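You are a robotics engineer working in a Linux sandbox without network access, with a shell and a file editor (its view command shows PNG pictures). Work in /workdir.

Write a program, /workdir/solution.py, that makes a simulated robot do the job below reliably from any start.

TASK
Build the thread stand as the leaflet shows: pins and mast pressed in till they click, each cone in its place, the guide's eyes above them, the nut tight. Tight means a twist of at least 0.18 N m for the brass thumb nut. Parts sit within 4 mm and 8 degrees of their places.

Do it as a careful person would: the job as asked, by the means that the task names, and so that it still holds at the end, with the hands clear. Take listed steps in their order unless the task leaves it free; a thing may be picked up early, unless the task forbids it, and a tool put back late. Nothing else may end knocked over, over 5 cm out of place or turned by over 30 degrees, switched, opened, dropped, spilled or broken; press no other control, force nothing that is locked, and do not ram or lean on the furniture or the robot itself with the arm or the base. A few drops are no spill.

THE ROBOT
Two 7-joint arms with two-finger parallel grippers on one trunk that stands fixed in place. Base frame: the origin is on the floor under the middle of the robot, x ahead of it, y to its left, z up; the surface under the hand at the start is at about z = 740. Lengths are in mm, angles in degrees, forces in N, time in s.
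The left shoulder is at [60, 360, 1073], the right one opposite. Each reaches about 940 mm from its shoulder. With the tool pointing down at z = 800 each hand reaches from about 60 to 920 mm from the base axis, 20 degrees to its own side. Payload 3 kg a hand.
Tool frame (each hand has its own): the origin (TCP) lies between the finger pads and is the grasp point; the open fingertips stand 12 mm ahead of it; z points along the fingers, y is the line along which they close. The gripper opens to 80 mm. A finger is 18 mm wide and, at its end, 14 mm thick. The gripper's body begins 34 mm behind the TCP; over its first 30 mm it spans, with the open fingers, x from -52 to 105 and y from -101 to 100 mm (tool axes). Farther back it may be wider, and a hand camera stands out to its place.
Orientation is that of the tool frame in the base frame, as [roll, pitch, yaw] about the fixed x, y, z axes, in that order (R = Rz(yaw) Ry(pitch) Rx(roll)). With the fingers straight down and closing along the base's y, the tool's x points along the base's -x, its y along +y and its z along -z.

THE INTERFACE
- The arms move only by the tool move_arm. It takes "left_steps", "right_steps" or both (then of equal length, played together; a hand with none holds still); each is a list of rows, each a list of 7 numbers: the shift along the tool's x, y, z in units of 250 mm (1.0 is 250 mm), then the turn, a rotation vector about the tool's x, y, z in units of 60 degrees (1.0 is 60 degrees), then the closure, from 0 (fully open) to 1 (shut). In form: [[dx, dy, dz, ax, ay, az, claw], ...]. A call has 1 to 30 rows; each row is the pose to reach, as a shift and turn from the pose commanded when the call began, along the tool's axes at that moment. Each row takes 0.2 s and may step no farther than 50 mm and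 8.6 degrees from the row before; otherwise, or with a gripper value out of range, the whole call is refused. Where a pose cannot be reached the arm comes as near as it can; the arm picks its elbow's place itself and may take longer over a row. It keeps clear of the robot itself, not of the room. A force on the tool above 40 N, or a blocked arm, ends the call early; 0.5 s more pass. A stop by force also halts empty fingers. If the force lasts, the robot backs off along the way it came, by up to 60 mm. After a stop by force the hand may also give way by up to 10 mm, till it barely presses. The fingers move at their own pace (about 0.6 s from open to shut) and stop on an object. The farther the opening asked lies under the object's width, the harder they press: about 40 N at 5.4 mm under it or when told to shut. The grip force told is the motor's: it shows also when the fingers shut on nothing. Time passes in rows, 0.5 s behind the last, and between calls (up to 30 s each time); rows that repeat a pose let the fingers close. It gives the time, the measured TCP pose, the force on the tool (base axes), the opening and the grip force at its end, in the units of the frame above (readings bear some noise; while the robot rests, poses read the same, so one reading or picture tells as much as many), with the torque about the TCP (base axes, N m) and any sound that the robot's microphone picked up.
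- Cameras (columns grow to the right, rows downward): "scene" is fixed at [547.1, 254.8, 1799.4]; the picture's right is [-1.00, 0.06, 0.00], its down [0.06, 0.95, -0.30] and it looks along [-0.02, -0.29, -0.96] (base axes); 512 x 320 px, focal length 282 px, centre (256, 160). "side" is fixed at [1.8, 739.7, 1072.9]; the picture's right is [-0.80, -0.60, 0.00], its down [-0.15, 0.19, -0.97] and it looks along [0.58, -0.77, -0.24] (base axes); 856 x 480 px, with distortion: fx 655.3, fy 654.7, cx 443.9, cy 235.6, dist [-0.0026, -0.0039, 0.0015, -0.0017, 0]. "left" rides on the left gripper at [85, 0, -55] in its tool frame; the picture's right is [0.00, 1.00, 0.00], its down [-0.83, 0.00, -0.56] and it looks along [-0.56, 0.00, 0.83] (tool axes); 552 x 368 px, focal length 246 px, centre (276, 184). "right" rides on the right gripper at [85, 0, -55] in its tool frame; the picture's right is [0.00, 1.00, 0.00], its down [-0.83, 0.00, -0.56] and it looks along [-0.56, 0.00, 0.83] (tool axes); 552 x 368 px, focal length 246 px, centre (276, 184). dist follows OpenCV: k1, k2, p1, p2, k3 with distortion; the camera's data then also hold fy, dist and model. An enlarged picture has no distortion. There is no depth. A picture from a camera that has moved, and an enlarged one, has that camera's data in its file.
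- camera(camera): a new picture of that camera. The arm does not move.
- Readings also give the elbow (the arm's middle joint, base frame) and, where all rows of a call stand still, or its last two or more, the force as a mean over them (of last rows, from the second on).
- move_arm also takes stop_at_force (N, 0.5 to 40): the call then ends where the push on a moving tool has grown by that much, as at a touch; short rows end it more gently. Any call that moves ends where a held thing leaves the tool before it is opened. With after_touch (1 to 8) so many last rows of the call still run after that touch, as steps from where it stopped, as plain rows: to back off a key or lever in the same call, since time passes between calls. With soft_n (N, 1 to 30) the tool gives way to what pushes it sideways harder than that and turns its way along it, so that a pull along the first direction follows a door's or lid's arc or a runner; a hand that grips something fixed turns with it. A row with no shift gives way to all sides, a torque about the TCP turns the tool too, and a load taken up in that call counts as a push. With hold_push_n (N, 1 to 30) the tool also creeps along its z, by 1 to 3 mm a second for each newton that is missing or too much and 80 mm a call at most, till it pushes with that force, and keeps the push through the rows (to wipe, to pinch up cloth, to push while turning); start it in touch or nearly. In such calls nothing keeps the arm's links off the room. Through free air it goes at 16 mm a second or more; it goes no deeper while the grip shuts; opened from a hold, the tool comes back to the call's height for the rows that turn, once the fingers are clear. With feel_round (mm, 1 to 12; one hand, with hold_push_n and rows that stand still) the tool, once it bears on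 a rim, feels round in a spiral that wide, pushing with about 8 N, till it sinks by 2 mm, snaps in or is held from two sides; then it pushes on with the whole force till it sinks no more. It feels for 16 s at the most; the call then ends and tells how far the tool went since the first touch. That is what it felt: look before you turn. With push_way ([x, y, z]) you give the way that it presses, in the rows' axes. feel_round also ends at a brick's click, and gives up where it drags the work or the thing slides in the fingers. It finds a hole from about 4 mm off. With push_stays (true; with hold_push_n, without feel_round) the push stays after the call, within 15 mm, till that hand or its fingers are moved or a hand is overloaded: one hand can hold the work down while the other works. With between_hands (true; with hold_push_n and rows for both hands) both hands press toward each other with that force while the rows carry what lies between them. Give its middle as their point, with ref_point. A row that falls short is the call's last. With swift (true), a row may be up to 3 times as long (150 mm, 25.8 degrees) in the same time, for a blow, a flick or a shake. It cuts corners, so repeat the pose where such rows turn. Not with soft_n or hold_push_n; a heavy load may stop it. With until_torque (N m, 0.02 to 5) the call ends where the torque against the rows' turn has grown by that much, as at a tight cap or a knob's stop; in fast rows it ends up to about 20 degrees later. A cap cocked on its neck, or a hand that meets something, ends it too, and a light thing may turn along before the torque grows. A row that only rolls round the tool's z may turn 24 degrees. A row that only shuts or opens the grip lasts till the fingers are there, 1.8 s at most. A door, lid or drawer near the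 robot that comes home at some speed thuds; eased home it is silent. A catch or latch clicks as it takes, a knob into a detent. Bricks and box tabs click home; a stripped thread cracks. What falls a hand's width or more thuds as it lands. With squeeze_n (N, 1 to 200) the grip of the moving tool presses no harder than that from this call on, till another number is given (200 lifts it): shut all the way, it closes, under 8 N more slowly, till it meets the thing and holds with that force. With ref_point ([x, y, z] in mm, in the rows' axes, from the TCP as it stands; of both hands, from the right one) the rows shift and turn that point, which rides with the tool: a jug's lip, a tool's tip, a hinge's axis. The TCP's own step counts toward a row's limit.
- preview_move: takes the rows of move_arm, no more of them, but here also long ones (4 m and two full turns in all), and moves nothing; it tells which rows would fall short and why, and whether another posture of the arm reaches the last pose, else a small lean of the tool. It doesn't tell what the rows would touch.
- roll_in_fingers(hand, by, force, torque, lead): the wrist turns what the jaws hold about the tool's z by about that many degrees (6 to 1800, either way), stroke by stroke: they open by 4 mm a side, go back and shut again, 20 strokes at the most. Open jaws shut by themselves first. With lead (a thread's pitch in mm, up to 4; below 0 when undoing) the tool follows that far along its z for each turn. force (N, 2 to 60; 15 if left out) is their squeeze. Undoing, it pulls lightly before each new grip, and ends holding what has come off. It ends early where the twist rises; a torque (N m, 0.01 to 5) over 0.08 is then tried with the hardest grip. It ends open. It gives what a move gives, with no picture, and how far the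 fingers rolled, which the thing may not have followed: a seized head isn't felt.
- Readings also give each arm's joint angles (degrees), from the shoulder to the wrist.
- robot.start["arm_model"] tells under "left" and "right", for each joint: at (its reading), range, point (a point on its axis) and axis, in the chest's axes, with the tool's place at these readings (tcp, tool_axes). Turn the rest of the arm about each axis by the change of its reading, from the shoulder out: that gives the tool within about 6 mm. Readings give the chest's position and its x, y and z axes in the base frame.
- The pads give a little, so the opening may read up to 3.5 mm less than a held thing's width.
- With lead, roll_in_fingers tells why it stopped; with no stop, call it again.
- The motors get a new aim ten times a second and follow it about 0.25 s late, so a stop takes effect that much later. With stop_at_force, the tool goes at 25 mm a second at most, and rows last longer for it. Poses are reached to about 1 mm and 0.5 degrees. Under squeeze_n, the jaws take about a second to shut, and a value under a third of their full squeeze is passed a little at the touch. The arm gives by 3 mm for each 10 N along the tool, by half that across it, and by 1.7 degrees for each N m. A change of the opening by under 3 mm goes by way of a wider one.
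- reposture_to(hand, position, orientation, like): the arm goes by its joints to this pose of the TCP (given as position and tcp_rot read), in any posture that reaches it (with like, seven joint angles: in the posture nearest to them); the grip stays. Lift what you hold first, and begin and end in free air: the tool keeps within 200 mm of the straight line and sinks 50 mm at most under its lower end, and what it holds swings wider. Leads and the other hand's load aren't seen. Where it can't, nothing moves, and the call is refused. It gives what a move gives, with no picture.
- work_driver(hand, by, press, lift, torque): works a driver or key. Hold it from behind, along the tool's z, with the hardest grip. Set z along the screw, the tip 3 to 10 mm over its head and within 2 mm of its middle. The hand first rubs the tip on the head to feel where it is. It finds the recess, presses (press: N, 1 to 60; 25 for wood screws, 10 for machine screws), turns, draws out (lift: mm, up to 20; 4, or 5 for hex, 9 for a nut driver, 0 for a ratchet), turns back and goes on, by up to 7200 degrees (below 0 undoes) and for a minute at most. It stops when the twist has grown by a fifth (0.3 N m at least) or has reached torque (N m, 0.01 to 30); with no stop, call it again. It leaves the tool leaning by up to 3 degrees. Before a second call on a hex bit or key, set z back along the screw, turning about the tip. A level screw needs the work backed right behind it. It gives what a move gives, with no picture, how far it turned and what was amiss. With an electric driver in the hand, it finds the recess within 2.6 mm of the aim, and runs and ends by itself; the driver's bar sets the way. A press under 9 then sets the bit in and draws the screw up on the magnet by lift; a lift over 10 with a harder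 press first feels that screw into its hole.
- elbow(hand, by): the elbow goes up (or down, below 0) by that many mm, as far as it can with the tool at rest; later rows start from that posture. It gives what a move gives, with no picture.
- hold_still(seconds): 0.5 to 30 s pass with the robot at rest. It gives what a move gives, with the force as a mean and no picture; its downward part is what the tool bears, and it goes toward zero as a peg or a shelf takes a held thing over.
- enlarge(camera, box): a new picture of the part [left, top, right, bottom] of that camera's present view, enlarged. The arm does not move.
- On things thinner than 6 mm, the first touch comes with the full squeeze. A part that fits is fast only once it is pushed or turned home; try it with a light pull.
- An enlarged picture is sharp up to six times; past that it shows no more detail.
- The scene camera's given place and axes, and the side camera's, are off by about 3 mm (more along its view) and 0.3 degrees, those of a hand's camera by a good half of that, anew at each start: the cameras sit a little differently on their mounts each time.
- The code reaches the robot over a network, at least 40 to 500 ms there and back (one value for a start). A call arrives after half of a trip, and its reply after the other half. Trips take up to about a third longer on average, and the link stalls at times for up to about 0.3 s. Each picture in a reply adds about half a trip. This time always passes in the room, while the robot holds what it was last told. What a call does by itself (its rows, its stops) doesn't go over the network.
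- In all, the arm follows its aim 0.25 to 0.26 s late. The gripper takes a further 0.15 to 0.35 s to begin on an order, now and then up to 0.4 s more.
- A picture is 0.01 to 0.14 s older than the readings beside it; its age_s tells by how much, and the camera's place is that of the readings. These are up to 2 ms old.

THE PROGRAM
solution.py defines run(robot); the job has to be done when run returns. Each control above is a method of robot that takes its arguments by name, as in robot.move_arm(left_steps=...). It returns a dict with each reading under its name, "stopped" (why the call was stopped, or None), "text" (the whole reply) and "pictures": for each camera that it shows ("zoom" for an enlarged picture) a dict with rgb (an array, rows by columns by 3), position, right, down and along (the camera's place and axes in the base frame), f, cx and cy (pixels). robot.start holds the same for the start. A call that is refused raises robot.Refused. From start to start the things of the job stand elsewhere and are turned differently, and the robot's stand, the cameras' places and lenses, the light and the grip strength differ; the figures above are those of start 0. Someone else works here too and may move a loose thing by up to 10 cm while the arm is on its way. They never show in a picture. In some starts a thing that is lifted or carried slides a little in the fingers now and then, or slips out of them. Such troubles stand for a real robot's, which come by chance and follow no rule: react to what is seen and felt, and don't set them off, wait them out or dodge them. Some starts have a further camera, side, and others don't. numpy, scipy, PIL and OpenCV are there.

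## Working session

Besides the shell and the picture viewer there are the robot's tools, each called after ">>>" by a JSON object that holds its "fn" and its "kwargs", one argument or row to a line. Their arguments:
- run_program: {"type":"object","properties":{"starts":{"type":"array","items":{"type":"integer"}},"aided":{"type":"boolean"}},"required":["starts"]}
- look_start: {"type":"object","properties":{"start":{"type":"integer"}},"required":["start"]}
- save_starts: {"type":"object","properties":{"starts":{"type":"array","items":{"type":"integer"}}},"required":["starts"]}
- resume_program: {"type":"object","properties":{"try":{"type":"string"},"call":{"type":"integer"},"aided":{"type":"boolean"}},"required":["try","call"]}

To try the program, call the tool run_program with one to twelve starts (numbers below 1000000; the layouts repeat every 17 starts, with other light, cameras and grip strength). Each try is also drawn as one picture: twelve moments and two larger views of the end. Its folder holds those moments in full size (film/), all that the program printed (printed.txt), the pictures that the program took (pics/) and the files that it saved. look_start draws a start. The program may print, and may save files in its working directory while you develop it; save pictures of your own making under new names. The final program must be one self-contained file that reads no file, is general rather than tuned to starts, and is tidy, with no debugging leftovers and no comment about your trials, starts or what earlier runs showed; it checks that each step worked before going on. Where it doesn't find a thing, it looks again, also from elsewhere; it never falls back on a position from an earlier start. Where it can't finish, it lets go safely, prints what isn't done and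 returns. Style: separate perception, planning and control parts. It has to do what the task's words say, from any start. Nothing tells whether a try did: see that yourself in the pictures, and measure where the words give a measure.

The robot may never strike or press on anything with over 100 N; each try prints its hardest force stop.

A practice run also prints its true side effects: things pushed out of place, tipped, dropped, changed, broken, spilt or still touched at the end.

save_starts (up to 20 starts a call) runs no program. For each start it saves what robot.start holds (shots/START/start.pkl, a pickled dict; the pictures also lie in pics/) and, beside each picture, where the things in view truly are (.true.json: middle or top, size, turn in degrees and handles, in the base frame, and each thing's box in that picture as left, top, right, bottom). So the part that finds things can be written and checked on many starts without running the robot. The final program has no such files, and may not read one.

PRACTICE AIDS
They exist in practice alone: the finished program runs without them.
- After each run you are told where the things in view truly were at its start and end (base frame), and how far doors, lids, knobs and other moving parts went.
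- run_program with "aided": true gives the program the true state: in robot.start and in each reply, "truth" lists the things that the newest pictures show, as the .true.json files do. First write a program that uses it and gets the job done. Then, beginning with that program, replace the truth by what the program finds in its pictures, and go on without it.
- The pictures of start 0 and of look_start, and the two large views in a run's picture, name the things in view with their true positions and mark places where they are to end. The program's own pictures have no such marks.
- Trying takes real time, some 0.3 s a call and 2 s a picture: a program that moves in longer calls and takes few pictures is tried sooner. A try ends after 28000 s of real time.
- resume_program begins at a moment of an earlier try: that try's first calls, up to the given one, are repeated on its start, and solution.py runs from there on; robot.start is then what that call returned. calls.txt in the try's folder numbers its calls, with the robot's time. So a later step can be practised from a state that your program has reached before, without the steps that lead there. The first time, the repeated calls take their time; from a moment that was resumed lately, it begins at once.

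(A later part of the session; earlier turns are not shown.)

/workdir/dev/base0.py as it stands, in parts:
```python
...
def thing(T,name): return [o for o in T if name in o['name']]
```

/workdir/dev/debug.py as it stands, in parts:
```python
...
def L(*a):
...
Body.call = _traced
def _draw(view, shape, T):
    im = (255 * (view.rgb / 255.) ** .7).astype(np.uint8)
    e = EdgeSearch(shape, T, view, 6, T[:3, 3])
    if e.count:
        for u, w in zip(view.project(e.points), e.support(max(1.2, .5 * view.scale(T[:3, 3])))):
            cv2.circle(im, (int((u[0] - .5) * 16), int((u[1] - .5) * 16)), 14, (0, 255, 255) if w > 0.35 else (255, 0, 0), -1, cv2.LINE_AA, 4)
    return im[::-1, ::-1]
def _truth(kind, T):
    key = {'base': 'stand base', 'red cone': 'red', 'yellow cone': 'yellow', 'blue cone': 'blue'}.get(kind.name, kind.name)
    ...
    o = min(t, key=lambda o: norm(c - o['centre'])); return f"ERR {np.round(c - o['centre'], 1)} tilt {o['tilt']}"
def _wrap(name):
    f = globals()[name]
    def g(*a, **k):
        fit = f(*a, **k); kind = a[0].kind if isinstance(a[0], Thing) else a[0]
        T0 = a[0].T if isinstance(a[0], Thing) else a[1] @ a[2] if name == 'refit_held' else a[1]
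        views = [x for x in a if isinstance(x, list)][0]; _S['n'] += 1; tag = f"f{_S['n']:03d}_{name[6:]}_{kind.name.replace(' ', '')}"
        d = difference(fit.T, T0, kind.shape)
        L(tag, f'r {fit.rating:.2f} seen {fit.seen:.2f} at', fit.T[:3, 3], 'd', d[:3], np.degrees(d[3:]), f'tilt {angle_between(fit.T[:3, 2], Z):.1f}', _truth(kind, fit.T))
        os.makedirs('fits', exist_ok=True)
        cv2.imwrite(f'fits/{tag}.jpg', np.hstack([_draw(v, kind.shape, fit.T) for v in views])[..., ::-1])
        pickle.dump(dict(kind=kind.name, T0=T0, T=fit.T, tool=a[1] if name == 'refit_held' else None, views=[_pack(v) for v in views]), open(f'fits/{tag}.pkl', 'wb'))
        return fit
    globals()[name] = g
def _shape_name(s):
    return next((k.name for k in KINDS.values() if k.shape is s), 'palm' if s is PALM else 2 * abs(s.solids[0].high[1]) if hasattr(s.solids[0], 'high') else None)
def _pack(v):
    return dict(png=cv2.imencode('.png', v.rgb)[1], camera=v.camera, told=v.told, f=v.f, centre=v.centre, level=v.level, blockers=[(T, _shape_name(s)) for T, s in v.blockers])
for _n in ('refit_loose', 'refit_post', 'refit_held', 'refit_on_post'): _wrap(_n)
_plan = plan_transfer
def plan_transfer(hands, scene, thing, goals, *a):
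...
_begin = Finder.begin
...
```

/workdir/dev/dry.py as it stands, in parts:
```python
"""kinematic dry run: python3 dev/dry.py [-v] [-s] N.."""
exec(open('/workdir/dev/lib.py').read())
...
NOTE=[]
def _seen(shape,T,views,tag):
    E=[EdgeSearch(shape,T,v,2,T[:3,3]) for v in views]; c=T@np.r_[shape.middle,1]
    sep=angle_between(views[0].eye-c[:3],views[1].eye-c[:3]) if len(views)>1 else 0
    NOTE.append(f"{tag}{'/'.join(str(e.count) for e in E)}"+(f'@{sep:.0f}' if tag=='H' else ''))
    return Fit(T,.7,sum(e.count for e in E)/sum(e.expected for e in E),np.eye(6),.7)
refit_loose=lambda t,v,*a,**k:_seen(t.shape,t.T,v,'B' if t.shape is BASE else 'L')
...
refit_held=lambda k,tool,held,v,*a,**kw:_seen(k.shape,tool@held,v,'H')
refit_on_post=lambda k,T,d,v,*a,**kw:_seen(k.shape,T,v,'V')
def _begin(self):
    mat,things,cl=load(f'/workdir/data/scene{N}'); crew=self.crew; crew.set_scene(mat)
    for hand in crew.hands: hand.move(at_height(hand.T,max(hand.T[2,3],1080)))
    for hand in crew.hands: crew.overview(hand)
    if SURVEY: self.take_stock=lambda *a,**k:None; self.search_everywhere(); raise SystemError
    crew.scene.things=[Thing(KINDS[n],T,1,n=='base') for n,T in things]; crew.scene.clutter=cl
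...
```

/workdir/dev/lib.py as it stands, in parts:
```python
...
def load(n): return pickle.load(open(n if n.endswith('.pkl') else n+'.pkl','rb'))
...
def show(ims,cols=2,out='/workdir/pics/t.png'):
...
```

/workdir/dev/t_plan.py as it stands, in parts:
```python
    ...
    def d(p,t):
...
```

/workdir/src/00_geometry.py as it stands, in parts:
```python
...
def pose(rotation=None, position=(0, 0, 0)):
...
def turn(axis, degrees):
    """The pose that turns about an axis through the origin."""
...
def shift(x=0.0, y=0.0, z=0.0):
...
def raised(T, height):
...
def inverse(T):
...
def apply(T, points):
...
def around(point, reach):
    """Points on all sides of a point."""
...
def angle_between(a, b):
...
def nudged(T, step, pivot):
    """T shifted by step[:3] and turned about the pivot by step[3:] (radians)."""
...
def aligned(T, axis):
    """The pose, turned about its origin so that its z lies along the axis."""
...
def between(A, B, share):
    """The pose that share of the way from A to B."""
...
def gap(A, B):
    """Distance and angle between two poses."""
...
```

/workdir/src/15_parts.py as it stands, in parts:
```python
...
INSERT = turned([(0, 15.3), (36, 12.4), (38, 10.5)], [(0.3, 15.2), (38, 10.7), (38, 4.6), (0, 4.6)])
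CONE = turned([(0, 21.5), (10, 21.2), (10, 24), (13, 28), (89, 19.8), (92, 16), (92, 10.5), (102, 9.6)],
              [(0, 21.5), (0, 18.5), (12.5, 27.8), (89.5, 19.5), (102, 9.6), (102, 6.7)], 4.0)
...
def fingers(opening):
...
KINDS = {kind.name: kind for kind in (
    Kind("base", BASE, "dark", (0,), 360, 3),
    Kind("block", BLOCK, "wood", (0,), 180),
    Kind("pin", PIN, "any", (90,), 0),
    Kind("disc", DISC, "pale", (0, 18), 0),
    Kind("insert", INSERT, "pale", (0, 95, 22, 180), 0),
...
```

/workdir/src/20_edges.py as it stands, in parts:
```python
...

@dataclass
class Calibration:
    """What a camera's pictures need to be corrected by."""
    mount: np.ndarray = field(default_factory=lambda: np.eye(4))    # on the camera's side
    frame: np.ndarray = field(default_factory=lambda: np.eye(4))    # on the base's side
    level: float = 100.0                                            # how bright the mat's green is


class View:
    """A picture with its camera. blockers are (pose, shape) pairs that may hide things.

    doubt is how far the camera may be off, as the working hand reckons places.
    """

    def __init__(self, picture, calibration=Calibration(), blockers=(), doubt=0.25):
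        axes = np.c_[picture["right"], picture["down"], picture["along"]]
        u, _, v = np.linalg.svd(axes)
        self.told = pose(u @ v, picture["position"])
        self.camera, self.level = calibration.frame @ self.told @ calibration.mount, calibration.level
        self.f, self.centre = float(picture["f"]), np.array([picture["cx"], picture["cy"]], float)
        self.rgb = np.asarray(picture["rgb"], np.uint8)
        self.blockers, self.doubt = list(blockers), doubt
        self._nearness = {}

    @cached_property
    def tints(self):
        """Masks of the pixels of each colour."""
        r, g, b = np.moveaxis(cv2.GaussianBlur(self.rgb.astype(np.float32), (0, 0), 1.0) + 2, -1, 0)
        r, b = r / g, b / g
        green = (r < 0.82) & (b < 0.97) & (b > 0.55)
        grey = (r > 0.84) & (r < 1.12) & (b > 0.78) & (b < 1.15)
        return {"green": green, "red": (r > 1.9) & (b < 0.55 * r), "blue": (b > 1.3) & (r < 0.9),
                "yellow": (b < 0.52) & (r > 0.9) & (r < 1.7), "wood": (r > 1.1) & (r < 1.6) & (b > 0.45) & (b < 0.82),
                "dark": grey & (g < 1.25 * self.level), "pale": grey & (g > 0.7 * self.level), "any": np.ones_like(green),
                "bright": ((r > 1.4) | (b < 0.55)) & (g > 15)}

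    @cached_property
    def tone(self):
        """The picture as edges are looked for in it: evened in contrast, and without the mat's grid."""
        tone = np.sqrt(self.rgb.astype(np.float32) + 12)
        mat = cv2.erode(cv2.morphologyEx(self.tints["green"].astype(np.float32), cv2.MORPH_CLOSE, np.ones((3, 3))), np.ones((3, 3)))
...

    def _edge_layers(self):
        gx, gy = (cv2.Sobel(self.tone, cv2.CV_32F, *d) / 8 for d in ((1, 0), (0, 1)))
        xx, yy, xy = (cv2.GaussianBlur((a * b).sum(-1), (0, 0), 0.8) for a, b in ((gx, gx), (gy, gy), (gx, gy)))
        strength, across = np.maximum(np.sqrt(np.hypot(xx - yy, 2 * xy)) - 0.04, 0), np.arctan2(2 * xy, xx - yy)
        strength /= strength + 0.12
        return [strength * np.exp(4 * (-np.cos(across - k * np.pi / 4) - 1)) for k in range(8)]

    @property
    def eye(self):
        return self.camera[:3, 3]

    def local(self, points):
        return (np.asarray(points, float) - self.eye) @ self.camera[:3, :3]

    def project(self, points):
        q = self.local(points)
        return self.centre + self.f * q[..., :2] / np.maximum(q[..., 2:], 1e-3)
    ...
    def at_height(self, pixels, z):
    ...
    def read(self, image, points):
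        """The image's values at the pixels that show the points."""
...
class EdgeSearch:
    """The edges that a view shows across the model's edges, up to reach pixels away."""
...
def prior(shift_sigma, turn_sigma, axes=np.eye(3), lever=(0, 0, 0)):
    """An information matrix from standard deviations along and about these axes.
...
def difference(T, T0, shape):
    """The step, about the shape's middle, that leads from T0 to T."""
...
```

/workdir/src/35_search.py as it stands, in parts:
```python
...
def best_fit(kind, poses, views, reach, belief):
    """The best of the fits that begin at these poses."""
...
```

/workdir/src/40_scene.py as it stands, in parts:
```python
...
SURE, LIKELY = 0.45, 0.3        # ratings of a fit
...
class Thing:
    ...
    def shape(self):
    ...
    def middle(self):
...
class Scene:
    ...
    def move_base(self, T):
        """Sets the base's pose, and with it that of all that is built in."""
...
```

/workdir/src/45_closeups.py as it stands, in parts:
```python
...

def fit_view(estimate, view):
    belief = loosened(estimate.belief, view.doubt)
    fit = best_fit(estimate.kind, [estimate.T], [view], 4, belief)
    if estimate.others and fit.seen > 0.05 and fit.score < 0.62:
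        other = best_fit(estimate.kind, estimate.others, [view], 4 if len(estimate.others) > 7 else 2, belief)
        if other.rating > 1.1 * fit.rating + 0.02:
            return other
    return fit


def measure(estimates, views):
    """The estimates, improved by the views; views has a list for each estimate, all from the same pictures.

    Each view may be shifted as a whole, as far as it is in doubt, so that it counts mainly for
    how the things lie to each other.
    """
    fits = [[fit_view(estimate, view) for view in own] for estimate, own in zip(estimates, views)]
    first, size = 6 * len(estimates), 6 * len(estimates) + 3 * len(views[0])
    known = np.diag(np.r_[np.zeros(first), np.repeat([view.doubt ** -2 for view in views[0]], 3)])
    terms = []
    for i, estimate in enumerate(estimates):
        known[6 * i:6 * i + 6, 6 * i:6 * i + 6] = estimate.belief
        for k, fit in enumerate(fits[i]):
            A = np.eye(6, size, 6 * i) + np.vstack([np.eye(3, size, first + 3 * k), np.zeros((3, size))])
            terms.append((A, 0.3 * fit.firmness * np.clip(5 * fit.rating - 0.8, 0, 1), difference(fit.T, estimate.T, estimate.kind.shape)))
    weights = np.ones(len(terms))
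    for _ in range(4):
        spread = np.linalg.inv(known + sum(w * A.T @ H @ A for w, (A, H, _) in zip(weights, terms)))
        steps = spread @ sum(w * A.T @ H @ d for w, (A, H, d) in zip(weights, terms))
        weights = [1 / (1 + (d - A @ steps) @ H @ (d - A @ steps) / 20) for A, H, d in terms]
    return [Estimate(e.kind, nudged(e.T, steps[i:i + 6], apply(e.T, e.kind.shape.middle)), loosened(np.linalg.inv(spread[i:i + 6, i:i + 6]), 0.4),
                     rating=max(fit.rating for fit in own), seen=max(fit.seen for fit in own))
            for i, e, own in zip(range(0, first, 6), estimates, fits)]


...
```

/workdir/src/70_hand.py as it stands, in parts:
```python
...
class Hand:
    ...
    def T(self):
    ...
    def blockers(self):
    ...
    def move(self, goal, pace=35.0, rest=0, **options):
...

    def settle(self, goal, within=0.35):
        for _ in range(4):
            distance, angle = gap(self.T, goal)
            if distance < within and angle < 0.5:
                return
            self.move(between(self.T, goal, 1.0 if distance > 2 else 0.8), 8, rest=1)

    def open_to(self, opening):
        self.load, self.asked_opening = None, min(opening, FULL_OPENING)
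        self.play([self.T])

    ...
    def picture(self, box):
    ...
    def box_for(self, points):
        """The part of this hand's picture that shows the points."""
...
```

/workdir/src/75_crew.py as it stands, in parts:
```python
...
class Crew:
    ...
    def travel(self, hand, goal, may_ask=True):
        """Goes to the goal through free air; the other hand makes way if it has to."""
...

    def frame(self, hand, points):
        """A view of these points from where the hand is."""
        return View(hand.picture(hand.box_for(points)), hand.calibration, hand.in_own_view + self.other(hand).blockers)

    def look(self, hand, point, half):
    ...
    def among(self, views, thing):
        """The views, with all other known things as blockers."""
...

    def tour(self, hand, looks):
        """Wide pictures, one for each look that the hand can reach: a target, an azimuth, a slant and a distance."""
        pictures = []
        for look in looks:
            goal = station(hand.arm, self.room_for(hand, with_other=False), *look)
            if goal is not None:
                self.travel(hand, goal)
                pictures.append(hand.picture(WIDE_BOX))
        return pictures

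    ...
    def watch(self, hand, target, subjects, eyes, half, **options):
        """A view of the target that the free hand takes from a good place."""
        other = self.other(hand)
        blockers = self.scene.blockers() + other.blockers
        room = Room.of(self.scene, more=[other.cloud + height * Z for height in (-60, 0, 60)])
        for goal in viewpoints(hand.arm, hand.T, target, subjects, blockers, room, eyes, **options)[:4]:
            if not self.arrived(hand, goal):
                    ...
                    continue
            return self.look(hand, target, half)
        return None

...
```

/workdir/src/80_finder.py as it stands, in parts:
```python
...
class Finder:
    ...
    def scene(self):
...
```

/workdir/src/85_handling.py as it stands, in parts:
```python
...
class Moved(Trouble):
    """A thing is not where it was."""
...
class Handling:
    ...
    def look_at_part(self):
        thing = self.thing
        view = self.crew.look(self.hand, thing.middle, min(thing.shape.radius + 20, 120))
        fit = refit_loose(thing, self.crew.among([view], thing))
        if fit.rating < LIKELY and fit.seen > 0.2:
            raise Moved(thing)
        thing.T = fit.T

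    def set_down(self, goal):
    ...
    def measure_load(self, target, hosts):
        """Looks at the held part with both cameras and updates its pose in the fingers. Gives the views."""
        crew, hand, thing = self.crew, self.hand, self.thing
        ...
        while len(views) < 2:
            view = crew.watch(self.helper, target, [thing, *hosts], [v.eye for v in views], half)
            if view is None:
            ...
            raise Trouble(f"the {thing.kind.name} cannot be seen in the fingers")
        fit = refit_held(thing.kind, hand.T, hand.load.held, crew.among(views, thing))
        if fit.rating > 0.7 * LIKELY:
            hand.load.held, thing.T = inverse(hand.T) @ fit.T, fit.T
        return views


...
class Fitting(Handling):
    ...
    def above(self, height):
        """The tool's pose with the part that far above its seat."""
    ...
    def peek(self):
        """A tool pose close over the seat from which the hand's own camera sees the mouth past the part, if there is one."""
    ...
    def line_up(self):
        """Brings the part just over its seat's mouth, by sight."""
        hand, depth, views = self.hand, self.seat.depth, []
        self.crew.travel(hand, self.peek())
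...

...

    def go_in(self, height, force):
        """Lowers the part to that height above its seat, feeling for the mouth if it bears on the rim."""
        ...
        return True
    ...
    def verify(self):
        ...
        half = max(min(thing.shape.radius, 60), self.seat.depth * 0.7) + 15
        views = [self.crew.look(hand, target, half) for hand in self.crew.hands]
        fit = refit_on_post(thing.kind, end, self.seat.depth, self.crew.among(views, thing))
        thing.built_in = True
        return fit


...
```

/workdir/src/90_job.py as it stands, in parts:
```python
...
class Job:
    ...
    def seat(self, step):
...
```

```bash
cd /workdir; python3 - <<'EOF'
import re
p='src/45_closeups.py'; s=open(p).read()
a=s.index('@dataclass\nclass Estimate'); b=s.index('def fit_view')
s=s[:a]+'''@dataclass
class Estimate:
    thing: Thing
    T: np.ndarray
    belief: np.ndarray      # information matrix of a shift and a turn about the shape's middle
    others: tuple = ()      # further poses that it may have
    rating: float = 0.0     # of the view that bears it out best
    seen: float = 0.0


def loosened(belief, shift_sigma, turn_sigma=0.05):
    return np.linalg.inv(np.linalg.inv(belief) + np.linalg.inv(prior(shift_sigma, turn_sigma)))


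def resting_estimate(thing, reach=5.0):
    flat = thing.kind.symmetry or abs(thing.T[2, 2]) > 0.9995
    return Estimate(thing, thing.T, prior([reach, reach, 0.6 if flat else 1], [0.3, 0.3, reach / 2] if flat else 3))


def post_estimate(thing):
    """A pin or the mast stands in its hole, where it may lean a little."""
    lean = np.degrees(2.5 / (2 * thing.shape.middle[2]))
    upright = aligned(thing.T, Z)
    others = [upright] + [upright @ turn(apply(turn(Z, angle), X), 1.3 * lean) for angle in range(0, 360, 60)]
    return Estimate(thing, thing.T, prior(0.9, [lean, lean, 1], lever=thing.T[:3, 3] - thing.middle), others)


def held_estimate(thing, tool, held):
    """A part in the fingers may have slid along them or turned between them."""
    swings = np.degrees([-7, 0, 7] / np.float64(max(thing.shape.radius, 20)))
    others = [tool @ shift(x, 0, z) @ turn(Y, a) @ held for x in (-8, 0, 8) for z in (-8, 0, 8) for a in swings]
    belief = prior([4, 0.5, 4], [1.5, 5, 1.5], tool, tool[:3, 3] - apply(tool @ held, thing.shape.middle))
    return Estimate(thing, tool @ held, belief, others)


def seated_estimate(thing, seat, depth):
    """A part that was let go on a post may have been caught above its seat."""
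    return Estimate(thing, seat, prior([2, 2, 3], 3), [raised(seat, height) for height in np.arange(6, depth + 6, 6)])


def fit_view(estimate, view):
    kind, belief = estimate.thing.kind, loosened(estimate.belief, view.doubt)
    fit = best_fit(kind, [estimate.T], [view], 4, belief)
    if estimate.others and fit.seen > 0.05 and fit.score < 0.62:
        other = best_fit(kind, estimate.others, [view], 4 if len(estimate.others) > 7 else 2, belief)
        if other.rating > 1.1 * fit.rating + 0.02:
            return other
    return fit


'''+s[s.index('def measure('):]
s=s.replace('def measure(estimates, views):\n    """The estimates, improved by the views; views has a list for each estimate, all from the same pictures.','def measure(estimates, views, scene):\n    """The estimates, improved by the views.')
s=s.replace('''    fits = [[fit_view(estimate, view) for view in own] for estimate, own in zip(estimates, views)]
    first, size = 6 * len(estimates), 6 * len(estimates) + 3 * len(views[0])
    known = np.diag(np.r_[np.zeros(first), np.repeat([view.doubt ** -2 for view in views[0]], 3)])''','''    fits = [[fit_view(e, view.behind(scene.blockers(but=[e.thing]))) for view in views] for e in estimates]
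    first, size = 6 * len(estimates), 6 * len(estimates) + 3 * len(views)
    known = np.diag(np.r_[np.zeros(first), np.repeat([view.doubt ** -2 for view in views], 3)])''')
s=s.replace('difference(fit.T, estimate.T, estimate.kind.shape)','difference(fit.T, estimate.T, estimate.thing.shape)')
s=s.replace('Estimate(e.kind, nudged(e.T, steps[i:i + 6], apply(e.T, e.kind.shape.middle))','Estimate(e.thing, nudged(e.T, steps[i:i + 6], apply(e.T, e.thing.shape.middle))')
open(p,'w').write(s)

p='src/20_edges.py'; s=open(p).read()
s=s.replace('''    @property
    def eye(self):''','''    def behind(self, blockers):
        """The same view with further blockers."""
        view = copy.copy(self)
        view.tone, view.tints, view.blockers = self.tone, self.tints, self.blockers + blockers
        return view

    @property
    def eye(self):''')
open(p,'w').write(s)

p='src/75_crew.py'; s=open(p).read()
a=s.index('    def frame('); b=s.index('    def tour(')
s=s[:a]+'''    def frame(self, hand, points, doubt=0.25):
        """A view of these points from where the hand is."""
        return View(hand.picture(hand.box_for(points)), hand.calibration, hand.in_own_view + self.other(hand).blockers, doubt)

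'''+s[b:]
s=s.replace("            return self.look(hand, target, half)\n","            return self.frame(hand, around(target, half), doubt=1.2)\n")
open(p,'w').write(s)

p='src/85_handling.py'; s=open(p).read()
s=s.replace('''        view = self.crew.look(self.hand, thing.middle, min(thing.shape.radius + 20, 120))
        fit = refit_loose(thing, self.crew.among([view], thing))
        if fit.rating < LIKELY and fit.seen > 0.2:
            raise Moved(thing)
        thing.T = fit.T
''','''        view = self.crew.frame(self.hand, around(thing.middle, min(thing.shape.radius + 20, 120)))
        found, = measure([resting_estimate(thing)], [view], self.scene)
        if found.rating < LIKELY and found.seen > 0.2:
            raise Moved(thing)
        thing.T = found.T
''')
s=s.replace('''        """Looks at the held part with both cameras and updates its pose in the fingers. Gives the views."""''','''        """Looks at the held part from two sides and updates its pose in the fingers. Gives the hosts' estimates, improved."""''')
s=s.replace("view = crew.watch(self.helper, target, [thing, *hosts], [v.eye for v in views], half)","view = crew.watch(self.helper, target, [thing] + [host.thing for host in hosts], [v.eye for v in views], half)")
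s=s.replace('''        fit = refit_held(thing.kind, hand.T, hand.load.held, crew.among(views, thing))
        if fit.rating > 0.7 * LIKELY:
            hand.load.held, thing.T = inverse(hand.T) @ fit.T, fit.T
        return views
''','''        part, *hosts = measure([held_estimate(thing, hand.T, hand.load.held), *hosts], views, self.scene)
        hand.load.held, thing.T = inverse(hand.T) @ part.T, part.T
        return hosts
''')
a=s.index('        hand, depth, views = self.hand, self.seat.depth, []'); b=s.index('    def go_in(')
s=s[:a]+'''        hand, depth, host = self.hand, self.seat.depth, self.seat.host
        self.crew.travel(hand, self.peek())
        estimate = resting_estimate(host, 3) if host is self.scene.base else post_estimate(host)
        for _ in range(3):
            estimate, = self.measure_load(self.mouth, [estimate])
            self.enter_host(estimate)
            distance, angle = gap(hand.T, self.above(depth + 9))
            if distance < 3 and angle < 2:
                break
            hand.move(at_height(self.above(depth + 9), max(hand.T[2, 3], self.above(depth + 9)[2, 3])), 12)
            hand.settle(self.above(depth + 9), 1.5)
        hand.move(self.above(depth + 2.5), 4, rest=1)
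        hand.settle(self.above(depth + 2.5))

    def enter_host(self, estimate):
        if estimate.rating < 0.8 * LIKELY:
            raise Moved(self.scene.base)
        if estimate.thing is self.scene.base:
            self.scene.move_base(estimate.T)
        else:
            estimate.thing.T = estimate.T

'''+s[b:]
s=s.replace('''        views = [self.crew.look(hand, target, half) for hand in self.crew.hands]
        fit = refit_on_post(thing.kind, end, self.seat.depth, self.crew.among(views, thing))
        thing.built_in = True
        return fit
''','''        views = [self.crew.frame(hand, around(target, half), 1.2) for hand in self.crew.hands]
        found, = measure([seated_estimate(thing, end, self.seat.depth)], views, self.scene)
        thing.built_in = True
        return found
''')
open(p,'w').write(s)

p='src/70_hand.py'; s=open(p).read()
a=s.index('    def settle('); b=s.index('    def open_to(')
s=s[:a]+'''    def settle(self, goal, within=0.7):
        """Corrects what the arm has missed of a pose."""
        for _ in range(3):
            distance, angle = gap(self.T, goal)
            if distance < within and angle < 0.7:
                return
            self.move(between(self.T, goal, 1.0 if distance > 2 else 0.7), 8, rest=1)

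'''+s[b:]
open(p,'w').write(s)

p='dev/debug.py'; s=open(p).read()
a=s.index('def _wrap(name)'); b=s.index('def _shape_name')
s=s[:a]+'''_measure = measure
def measure(estimates, views, scene):
    out = _measure(estimates, views, scene); _S['n'] += 1; who = sys._getframe(1).f_code.co_name[-4:]
    tag = f"f{_S['n']:03d}"; os.makedirs('fits', exist_ok=True); rows = []
    for e0, e in zip(estimates, out):
        kind = e.thing.kind; d = difference(e.T, e0.T, kind.shape); sd = np.sqrt(np.diag(np.linalg.inv(e.belief)))[:3]
        L(tag, who, kind.name, f'r {e.rating:.2f} seen {e.seen:.2f} at', e.T[:3, 3], 'd', d[:3], np.degrees(d[3:]).round(1), 'sd', sd.round(1), f'tilt {angle_between(e.T[:3, 2], Z):.1f}', _truth(kind, e.T))
    ims = []
    for v in views:
        im = (255 * (v.rgb / 255.) ** .7).astype(np.uint8)
        for e in out: _draw(im, v.behind(scene.blockers(but=[e.thing])), e.thing.shape, e.T)
        ims.append(im[::-1, ::-1])
    cv2.imwrite(f'fits/{tag}_{who}_{out[0].thing.kind.name.replace(" ", "")}.jpg', np.hstack(ims)[..., ::-1])
    pickle.dump(dict(things=[(t.kind.name, t.T) for t in scene.things], est=[(scene.things.index(e.thing), e.T, e.belief, e.others) for e in estimates], out=[e.T for e in out],
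                     mat=scene.floor.mat, views=[_pack(v) for v in views]), open(f'fits/{tag}.pkl', 'wb'))
    return out
'''+s[b:]
s=s.replace("for _n in ('refit_loose', 'refit_post', 'refit_held', 'refit_on_post'): _wrap(_n)\n","")
s=s.replace('''def _draw(view, shape, T):
    im = (255 * (view.rgb / 255.) ** .7).astype(np.uint8)
''','''def _draw(im, view, shape, T):
''').replace("    return im[::-1, ::-1]\n","")
s=s.replace("level=v.level, blockers","level=v.level, doubt=v.doubt, blockers")
open(p,'w').write(s)

p='dev/dry.py'; s=open(p).read()
a=s.index('def _seen('); b=s.index('def _begin(')
s=s[:a]+'''def measure(estimates,views,scene):
    who=sys._getframe(1).f_code.co_name[-4:-3]
    for e in estimates:
        E=[EdgeSearch(e.thing.shape,e.T,v.behind(scene.blockers(but=[e.thing])),2,e.T[:3,3]) for v in views]; c=apply(e.T,e.thing.shape.middle)
        sep=angle_between(views[0].eye-c,views[1].eye-c) if len(views)>1 else 0
        NOTE.append(f"{who}{'/'.join(str(x.count) for x in E)}"+(f'@{sep:.0f}' if who=='l' and e is estimates[0] else ''))
        e.rating=.7; e.seen=.5
    return estimates
'''+s[b:]
open(p,'w').write(s)
EOF
cat dev/lib.py; cat dev/t_plan2.py; cat dev/fv.py; ls data; grep -n "crew.look\|\.among\|refit_" src/*.py
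```

```text
import glob,pickle,json,sys,os,time
for _f in sorted(glob.glob('/workdir/src/*.py')):
    exec(compile(open(_f).read(),_f,'exec'))
def load(n): return pickle.load(open(n if n.endswith('.pkl') else n+'.pkl','rb'))
def draw(view,items,s=2,gamma=0.7):
    im=cv2.resize((255*(view.rgb/255.)**gamma).astype(np.uint8),None,fx=s,fy=s,interpolation=cv2.INTER_CUBIC)
    for shape,T in items:
        e=EdgeSearch(shape,T,view,3,T[:3,3])
        if not e.count: continue
        for u,w in zip(view.project(e.points),e.support(max(1.2,.5*view.scale(T[:3,3])))):
            cv2.circle(im,(int((u[0]*s-.5)*16),int((u[1]*s-.5)*16)),14,(0,255,255) if w>0.35 else (255,0,0),-1,cv2.LINE_AA,4)
    return im
def show(ims,cols=2,out='/workdir/pics/t.png'):
    h=max(i.shape[0] for i in ims); w=max(i.shape[1] for i in ims)
    W=np.zeros((h*((len(ims)+cols-1)//cols),w*cols,3),np.uint8)
    for k,i in enumerate(ims): W[(k//cols)*h:(k//cols)*h+i.shape[0],(k%cols)*w:(k%cols)*w+i.shape[1]]=i
    cv2.imwrite(out,W[...,::-1])
np.set_printoptions(precision=2,suppress=True,linewidth=170)
CAL=load('/workdir/data/cal') if os.path.exists('/workdir/data/cal.pkl') else {}
@lru_cache(None)
def ccal(s,hand):
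    V=[View(v['pic']) for v in load(f'/workdir/data/survey{s}')['views'] if v['hand']==hand]
    return Calibration(CAL[s][hand],shift(0,0,749-CAL[s][hand+'mat'][2,3]),np.median(np.concatenate([v.rgb[v.tints['green'],1] for v in V])))
def cview(p,hand,s): return View(p,ccal(s,hand))
def close(name,s=7):
    p=load(glob.glob(f'/workdir/runs/01[0-4]_start7/{name}.pkl')[0]); v=cview(p,p['hand'],s); v.p=p; return v
def truth_of(v,name): return [(o['centre'],o['yaw'],o['tilt']) for o in v.p['state'].get('truth',[]) if name in o['name']]
def survey(s):
    d=load(f'/workdir/data/survey{s}'); V=[cview(v['pic'],v['hand'],s) for v in d['views']]
    T={}
    for src in [d['start']['truth']]+[v['truth'] for v in d['views']]:
        for o in src or []:
            if not any(o['name']==p['name'] and norm(np.array(o['centre'])-p['centre'])<12 for p in T.values()): T[len(T)]=o
    st=load(f'/workdir/shots/{s}/start')
    m0=find_mat([View(st['pictures'][k]) for k in ('scene','left','right')])
    mat=fit_edges(MAT,m0,V,25,prior([30,30,.1],[.01,.01,4]),finest=2.5).T
    return V,Floor(mat),list(T.values()),d
NAME={'base':'stand base','pin':'pin','disc':'disc','insert':'insert','red cone':'red','yellow cone':'yellow','blue cone':'blue','mast':'mast','guide':'guide','nut':'nut'}
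def unpack(p):
    v=View(dict(rgb=cv2.imdecode(p['png'],1),right=X,down=Y,along=Z,position=[0,0,0],f=p['f'],cx=p['centre'][0],cy=p['centre'][1]))
    v.camera,v.told,v.level=p['camera'],p['told'],p['level']
    v.blockers=[(T,KINDS[n].shape if n in KINDS else PALM if n=='palm' else fingers(round(n))) for T,n in p['blockers']]
    return v
__name__='x'; exec(open('/workdir/dev/t_plan.py').read())
sc,hands=scene_of(int(sys.argv[1])); t=sc.all(sys.argv[2])[int(sys.argv[3])]
print(t.T)
room=Room.of(sc,but=[t]); itself=Room(sc.floor,[apply(t.T,t.shape.points)])
rows=[]
for g in grasps(t.kind):
    op=g.width+SPARE; parts=np.array([upright_spin(t)@s for s in spins(t.kind)]); ok=_off_floor(room,parts@g.T,op)
    for i in np.flatnonzero(ok):
        G=parts[i]@g.T; path=[raised(G,h) for h in (0,10,22,36,55)]
        q,st=hands[1].arm.solve([G])
        rows.append((room.to_hand(path,op).min(),g.pitch,g.T[2,3],g.cost,i*15,itself.to_hand(path,op).min(),st[0],room.to_arm(hands[1].arm,q)[0]))
for r in sorted(rows,reverse=True)[:14]: print(np.array(r))
c=sc.clutter; H=np.zeros((130,190))
for p in c:
    i,j=int((1050-p[0])/8),int((750-p[1])/8)
    if 0<=i<130 and 0<=j<190: H[i,j]=max(H[i,j],p[2]-740)
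for i in range(20,52): print(1050-8*i,''.join(' ' if h==0 else str(min(9,int(h/10))) for h in H[i,125:175]))
"""fv.py RUN n n n .. [-s scale] : stack the fit pictures"""
import sys,glob,cv2,numpy as np
a=sys.argv[1:]; sc=1
if '-s' in a: i=a.index('-s'); sc=float(a[i+1]); del a[i:i+2]
run=a[0]; ims=[]
for n in a[1:]:
    r=run
    if ':' in n: r,n=n.split(':')
    im=cv2.imread(glob.glob(f'/workdir/runs/{r}/fits/f{int(n):03d}_*.jpg')[0])
    for k in range(im.shape[1]//552):
        t=im[:,k*552:(k+1)*552].copy(); cv2.putText(t,n,(5,20),0,.7,(0,0,255),2); ims.append(cv2.resize(t,None,fx=sc,fy=sc,interpolation=cv2.INTER_AREA))
cols=min(len(ims),2 if sc>.8 else 3 if sc>.6 else 4)
while len(ims)%cols: ims.append(0*ims[0])
cv2.imwrite('/workdir/pics/t.png',np.vstack([np.hstack(ims[i:i+cols]) for i in range(0,len(ims),cols)]))
cal.pkl
scene0.pkl
scene1.pkl
scene10.pkl
scene11.pkl
scene12.pkl
scene13.pkl
scene14.pkl
scene15.pkl
scene16.pkl
scene2.pkl
scene3.pkl
scene4.pkl
scene5.pkl
scene6.pkl
scene7.pkl
scene8.pkl
scene9.pkl
survey0.pkl
survey1.pkl
survey10.pkl
survey11.pkl
survey12.pkl
survey13.pkl
survey14.pkl
survey15.pkl
survey16.pkl
survey2.pkl
survey3.pkl
survey4.pkl
survey5.pkl
survey6.pkl
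survey7.pkl
survey8.pkl
survey9.pkl
src/45_closeups.py:83:def refit_mast(T, views):
src/80_finder.py:54:                    thing.T = refit_mast(thing.T, [v for v in views if v.shows(apply(thing.T, MAST.core)).any()]).T
src/80_finder.py:82:        views = crew.look_over(hand, place)
```

```bash
cd /workdir; cat dev/t_plan.py; ls shots/1 shots/1/pics
```

```text
exec(open('/workdir/dev/lib.py').read())
from types import SimpleNamespace as NS
def scene_of(s):
    mat,things,cl=load(f'/workdir/data/scene{s}'); sc=Scene(mat); sc.things=[Thing(KINDS[n],T) for n,T in things]; sc.clutter=cl
    st=load(f'/workdir/data/survey{s}')['start']
    hands=[NS(name=n,arm=Arm(st['arm_model'][n],pose(np.array(st['chest axes']).T,st['chest position']))) for n in ('left','right')]
    return sc,hands
if __name__=='__main__':
  for s in map(int,sys.argv[1:]):
    sc,hands=scene_of(s); base=sc.all('base')[0]; pins=sc.all('pin'); mast=sc.all('mast')[0]; t0=time.time()
    steps=[(p,Seat(shift(*b,18),12,0,base)) for p,b in zip(pins,BOSSES)]
    steps+=[(t,Seat(shift(*b,30),88,24,p)) for t,p,b in zip(sc.all('disc'),pins,BOSSES)]
    steps+=[(t,Seat(shift(*b,38),80,24,p)) for t,p,b in zip(sc.all('insert'),pins,BOSSES)]
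    steps+=[(sc.all(c+' cone')[0],Seat(shift(*b,38),80,18,p)) for c,p,b in zip(('red','yellow','blue'),pins,BOSSES)]
    steps+=[(mast,Seat(shift(*SOCKET,18),26,0,base)),(sc.all('guide')[0],Seat(shift(*SOCKET,278),22,0,mast)),(sc.all('nut')[0],Seat(shift(*SOCKET,296),4,0,mast))]
    out=[]
    def d(p,t):
        if p is None: return 'NONE'
        G=p.part@p.grasp.T; E=p.goal@p.grasp.T
        return f"{p.hand.name[0]}{p.cost:.1f} p{p.grasp.pitch:.0f}"+(f"h{p.grasp.T[2,3]:.0f}" if t.shape in (CONE,MAST) else '')+(f" s{p.slide}" if p.slide else '')+(' out' if p.way_out.any() else '')+(f" az{heading(E[:3,2]):.0f}" if t.shape is MAST else '')
    for t,seat in steps:
        suits=(lambda g:g.pitch==0) if t.shape is NUT else (lambda g:True)
        p=plan_transfer(hands,sc,t,[base.T@seat.T],seat,suits); o=t.kind.name[:3]+' '+d(p,t)
        if p is None or p.cost>3:
            p2=plan_transfer(hands,sc,t,[raised(g,1) for g in free_spots(sc,t)]); o+=' VIA '+d(p2,t)
            if p2: t.T=p2.goal; o+=' > '+d(plan_transfer(hands,sc,t,[base.T@seat.T],seat,suits),t)
        t.T=base.T@seat.T; out.append(o)
    print(s,f'{time.time()-t0:.0f}s',' | '.join(out),flush=True)
shots/1:
pics
start.pkl

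shots/1/pics:
000_left.json
000_left.png
000_left.true.json
000_right.json
000_right.png
000_right.true.json
000_scene.json
000_scene.png
000_scene.true.json
000_side.json
000_side.png
000_side.true.json
```

```bash
cd /workdir; export OMP_NUM_THREADS=1 OPENBLAS_NUM_THREADS=1; cat > dev/map.py <<'EOF'
exec(open('/workdir/dev/lib.py').read())
def topmap(sc,extra=(),k=0.62,tag=''):
    im=np.full((int(880*k),int(1400*k),3),255,np.uint8)
    px=lambda p:np.c_[(720-p[:,1])*k,(1130-p[:,0])*k].astype(np.int32)
    cv2.polylines(im,[px(apply(sc.floor.mat,[(-185,-360,0),(185,-360,0),(185,360,0),(-185,360,0)]))],True,(0,160,0))
    wy=sc.floor.mat[1,3]-650; cv2.polylines(im,[px(np.array([[200,wy],[1130,wy]]))],False,(0,0,0))
    for u in px(sc.clutter): cv2.circle(im,tuple(map(int,u)),1,(255,150,255),-1)
    col={'red':(220,0,0),'yel':(200,170,0),'blu':(0,0,220),'dis':(120,120,120),'ins':(0,170,170),'nut':(255,120,0),'gui':(0,0,0),'lea':(200,200,200)}
    for t in sorted(sc.things,key=lambda t:t.kind.name!='leaflet'):
        for u in px(apply(t.T,t.shape.points)): im[np.clip(u[1],0,im.shape[0]-1),np.clip(u[0],0,im.shape[1]-1)]=col.get(t.kind.name[:3],(130,80,20))
        if t.shape in (CONE,INSERT): cv2.circle(im,tuple(map(int,px(apply(t.T,[[0,0,t.shape.middle[2]*2]]))[0])),2,(0,0,0),-1)
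    for pts in extra:
        for u in px(pts): im[np.clip(u[1],0,im.shape[0]-1),np.clip(u[0],0,im.shape[1]-1)]=(0,200,0)
    for x in (400,600,800,1000): cv2.putText(im,str(x),(2,int((1130-x)*k)),0,.35,(0,0,0))
    for y in range(-600,601,200): cv2.putText(im,str(y),(int((720-y)*k)-10,im.shape[0]-3),0,.35,(0,0,0))
    cv2.putText(im,tag,(40,20),0,.6,(0,0,0)); return im
def scene_n(s):
    mat,things,cl=load(f'/workdir/data/scene{s}'); sc=Scene(mat); sc.things=[Thing(KINDS[n],T,1,n=='base') for n,T in things]; sc.clutter=cl; return sc
if __name__=='__main__':
    show([topmap(scene_n(int(a)),tag=a) for a in sys.argv[1:]],2)
EOF
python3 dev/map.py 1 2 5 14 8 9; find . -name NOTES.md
```

```text
./NOTES.md
```

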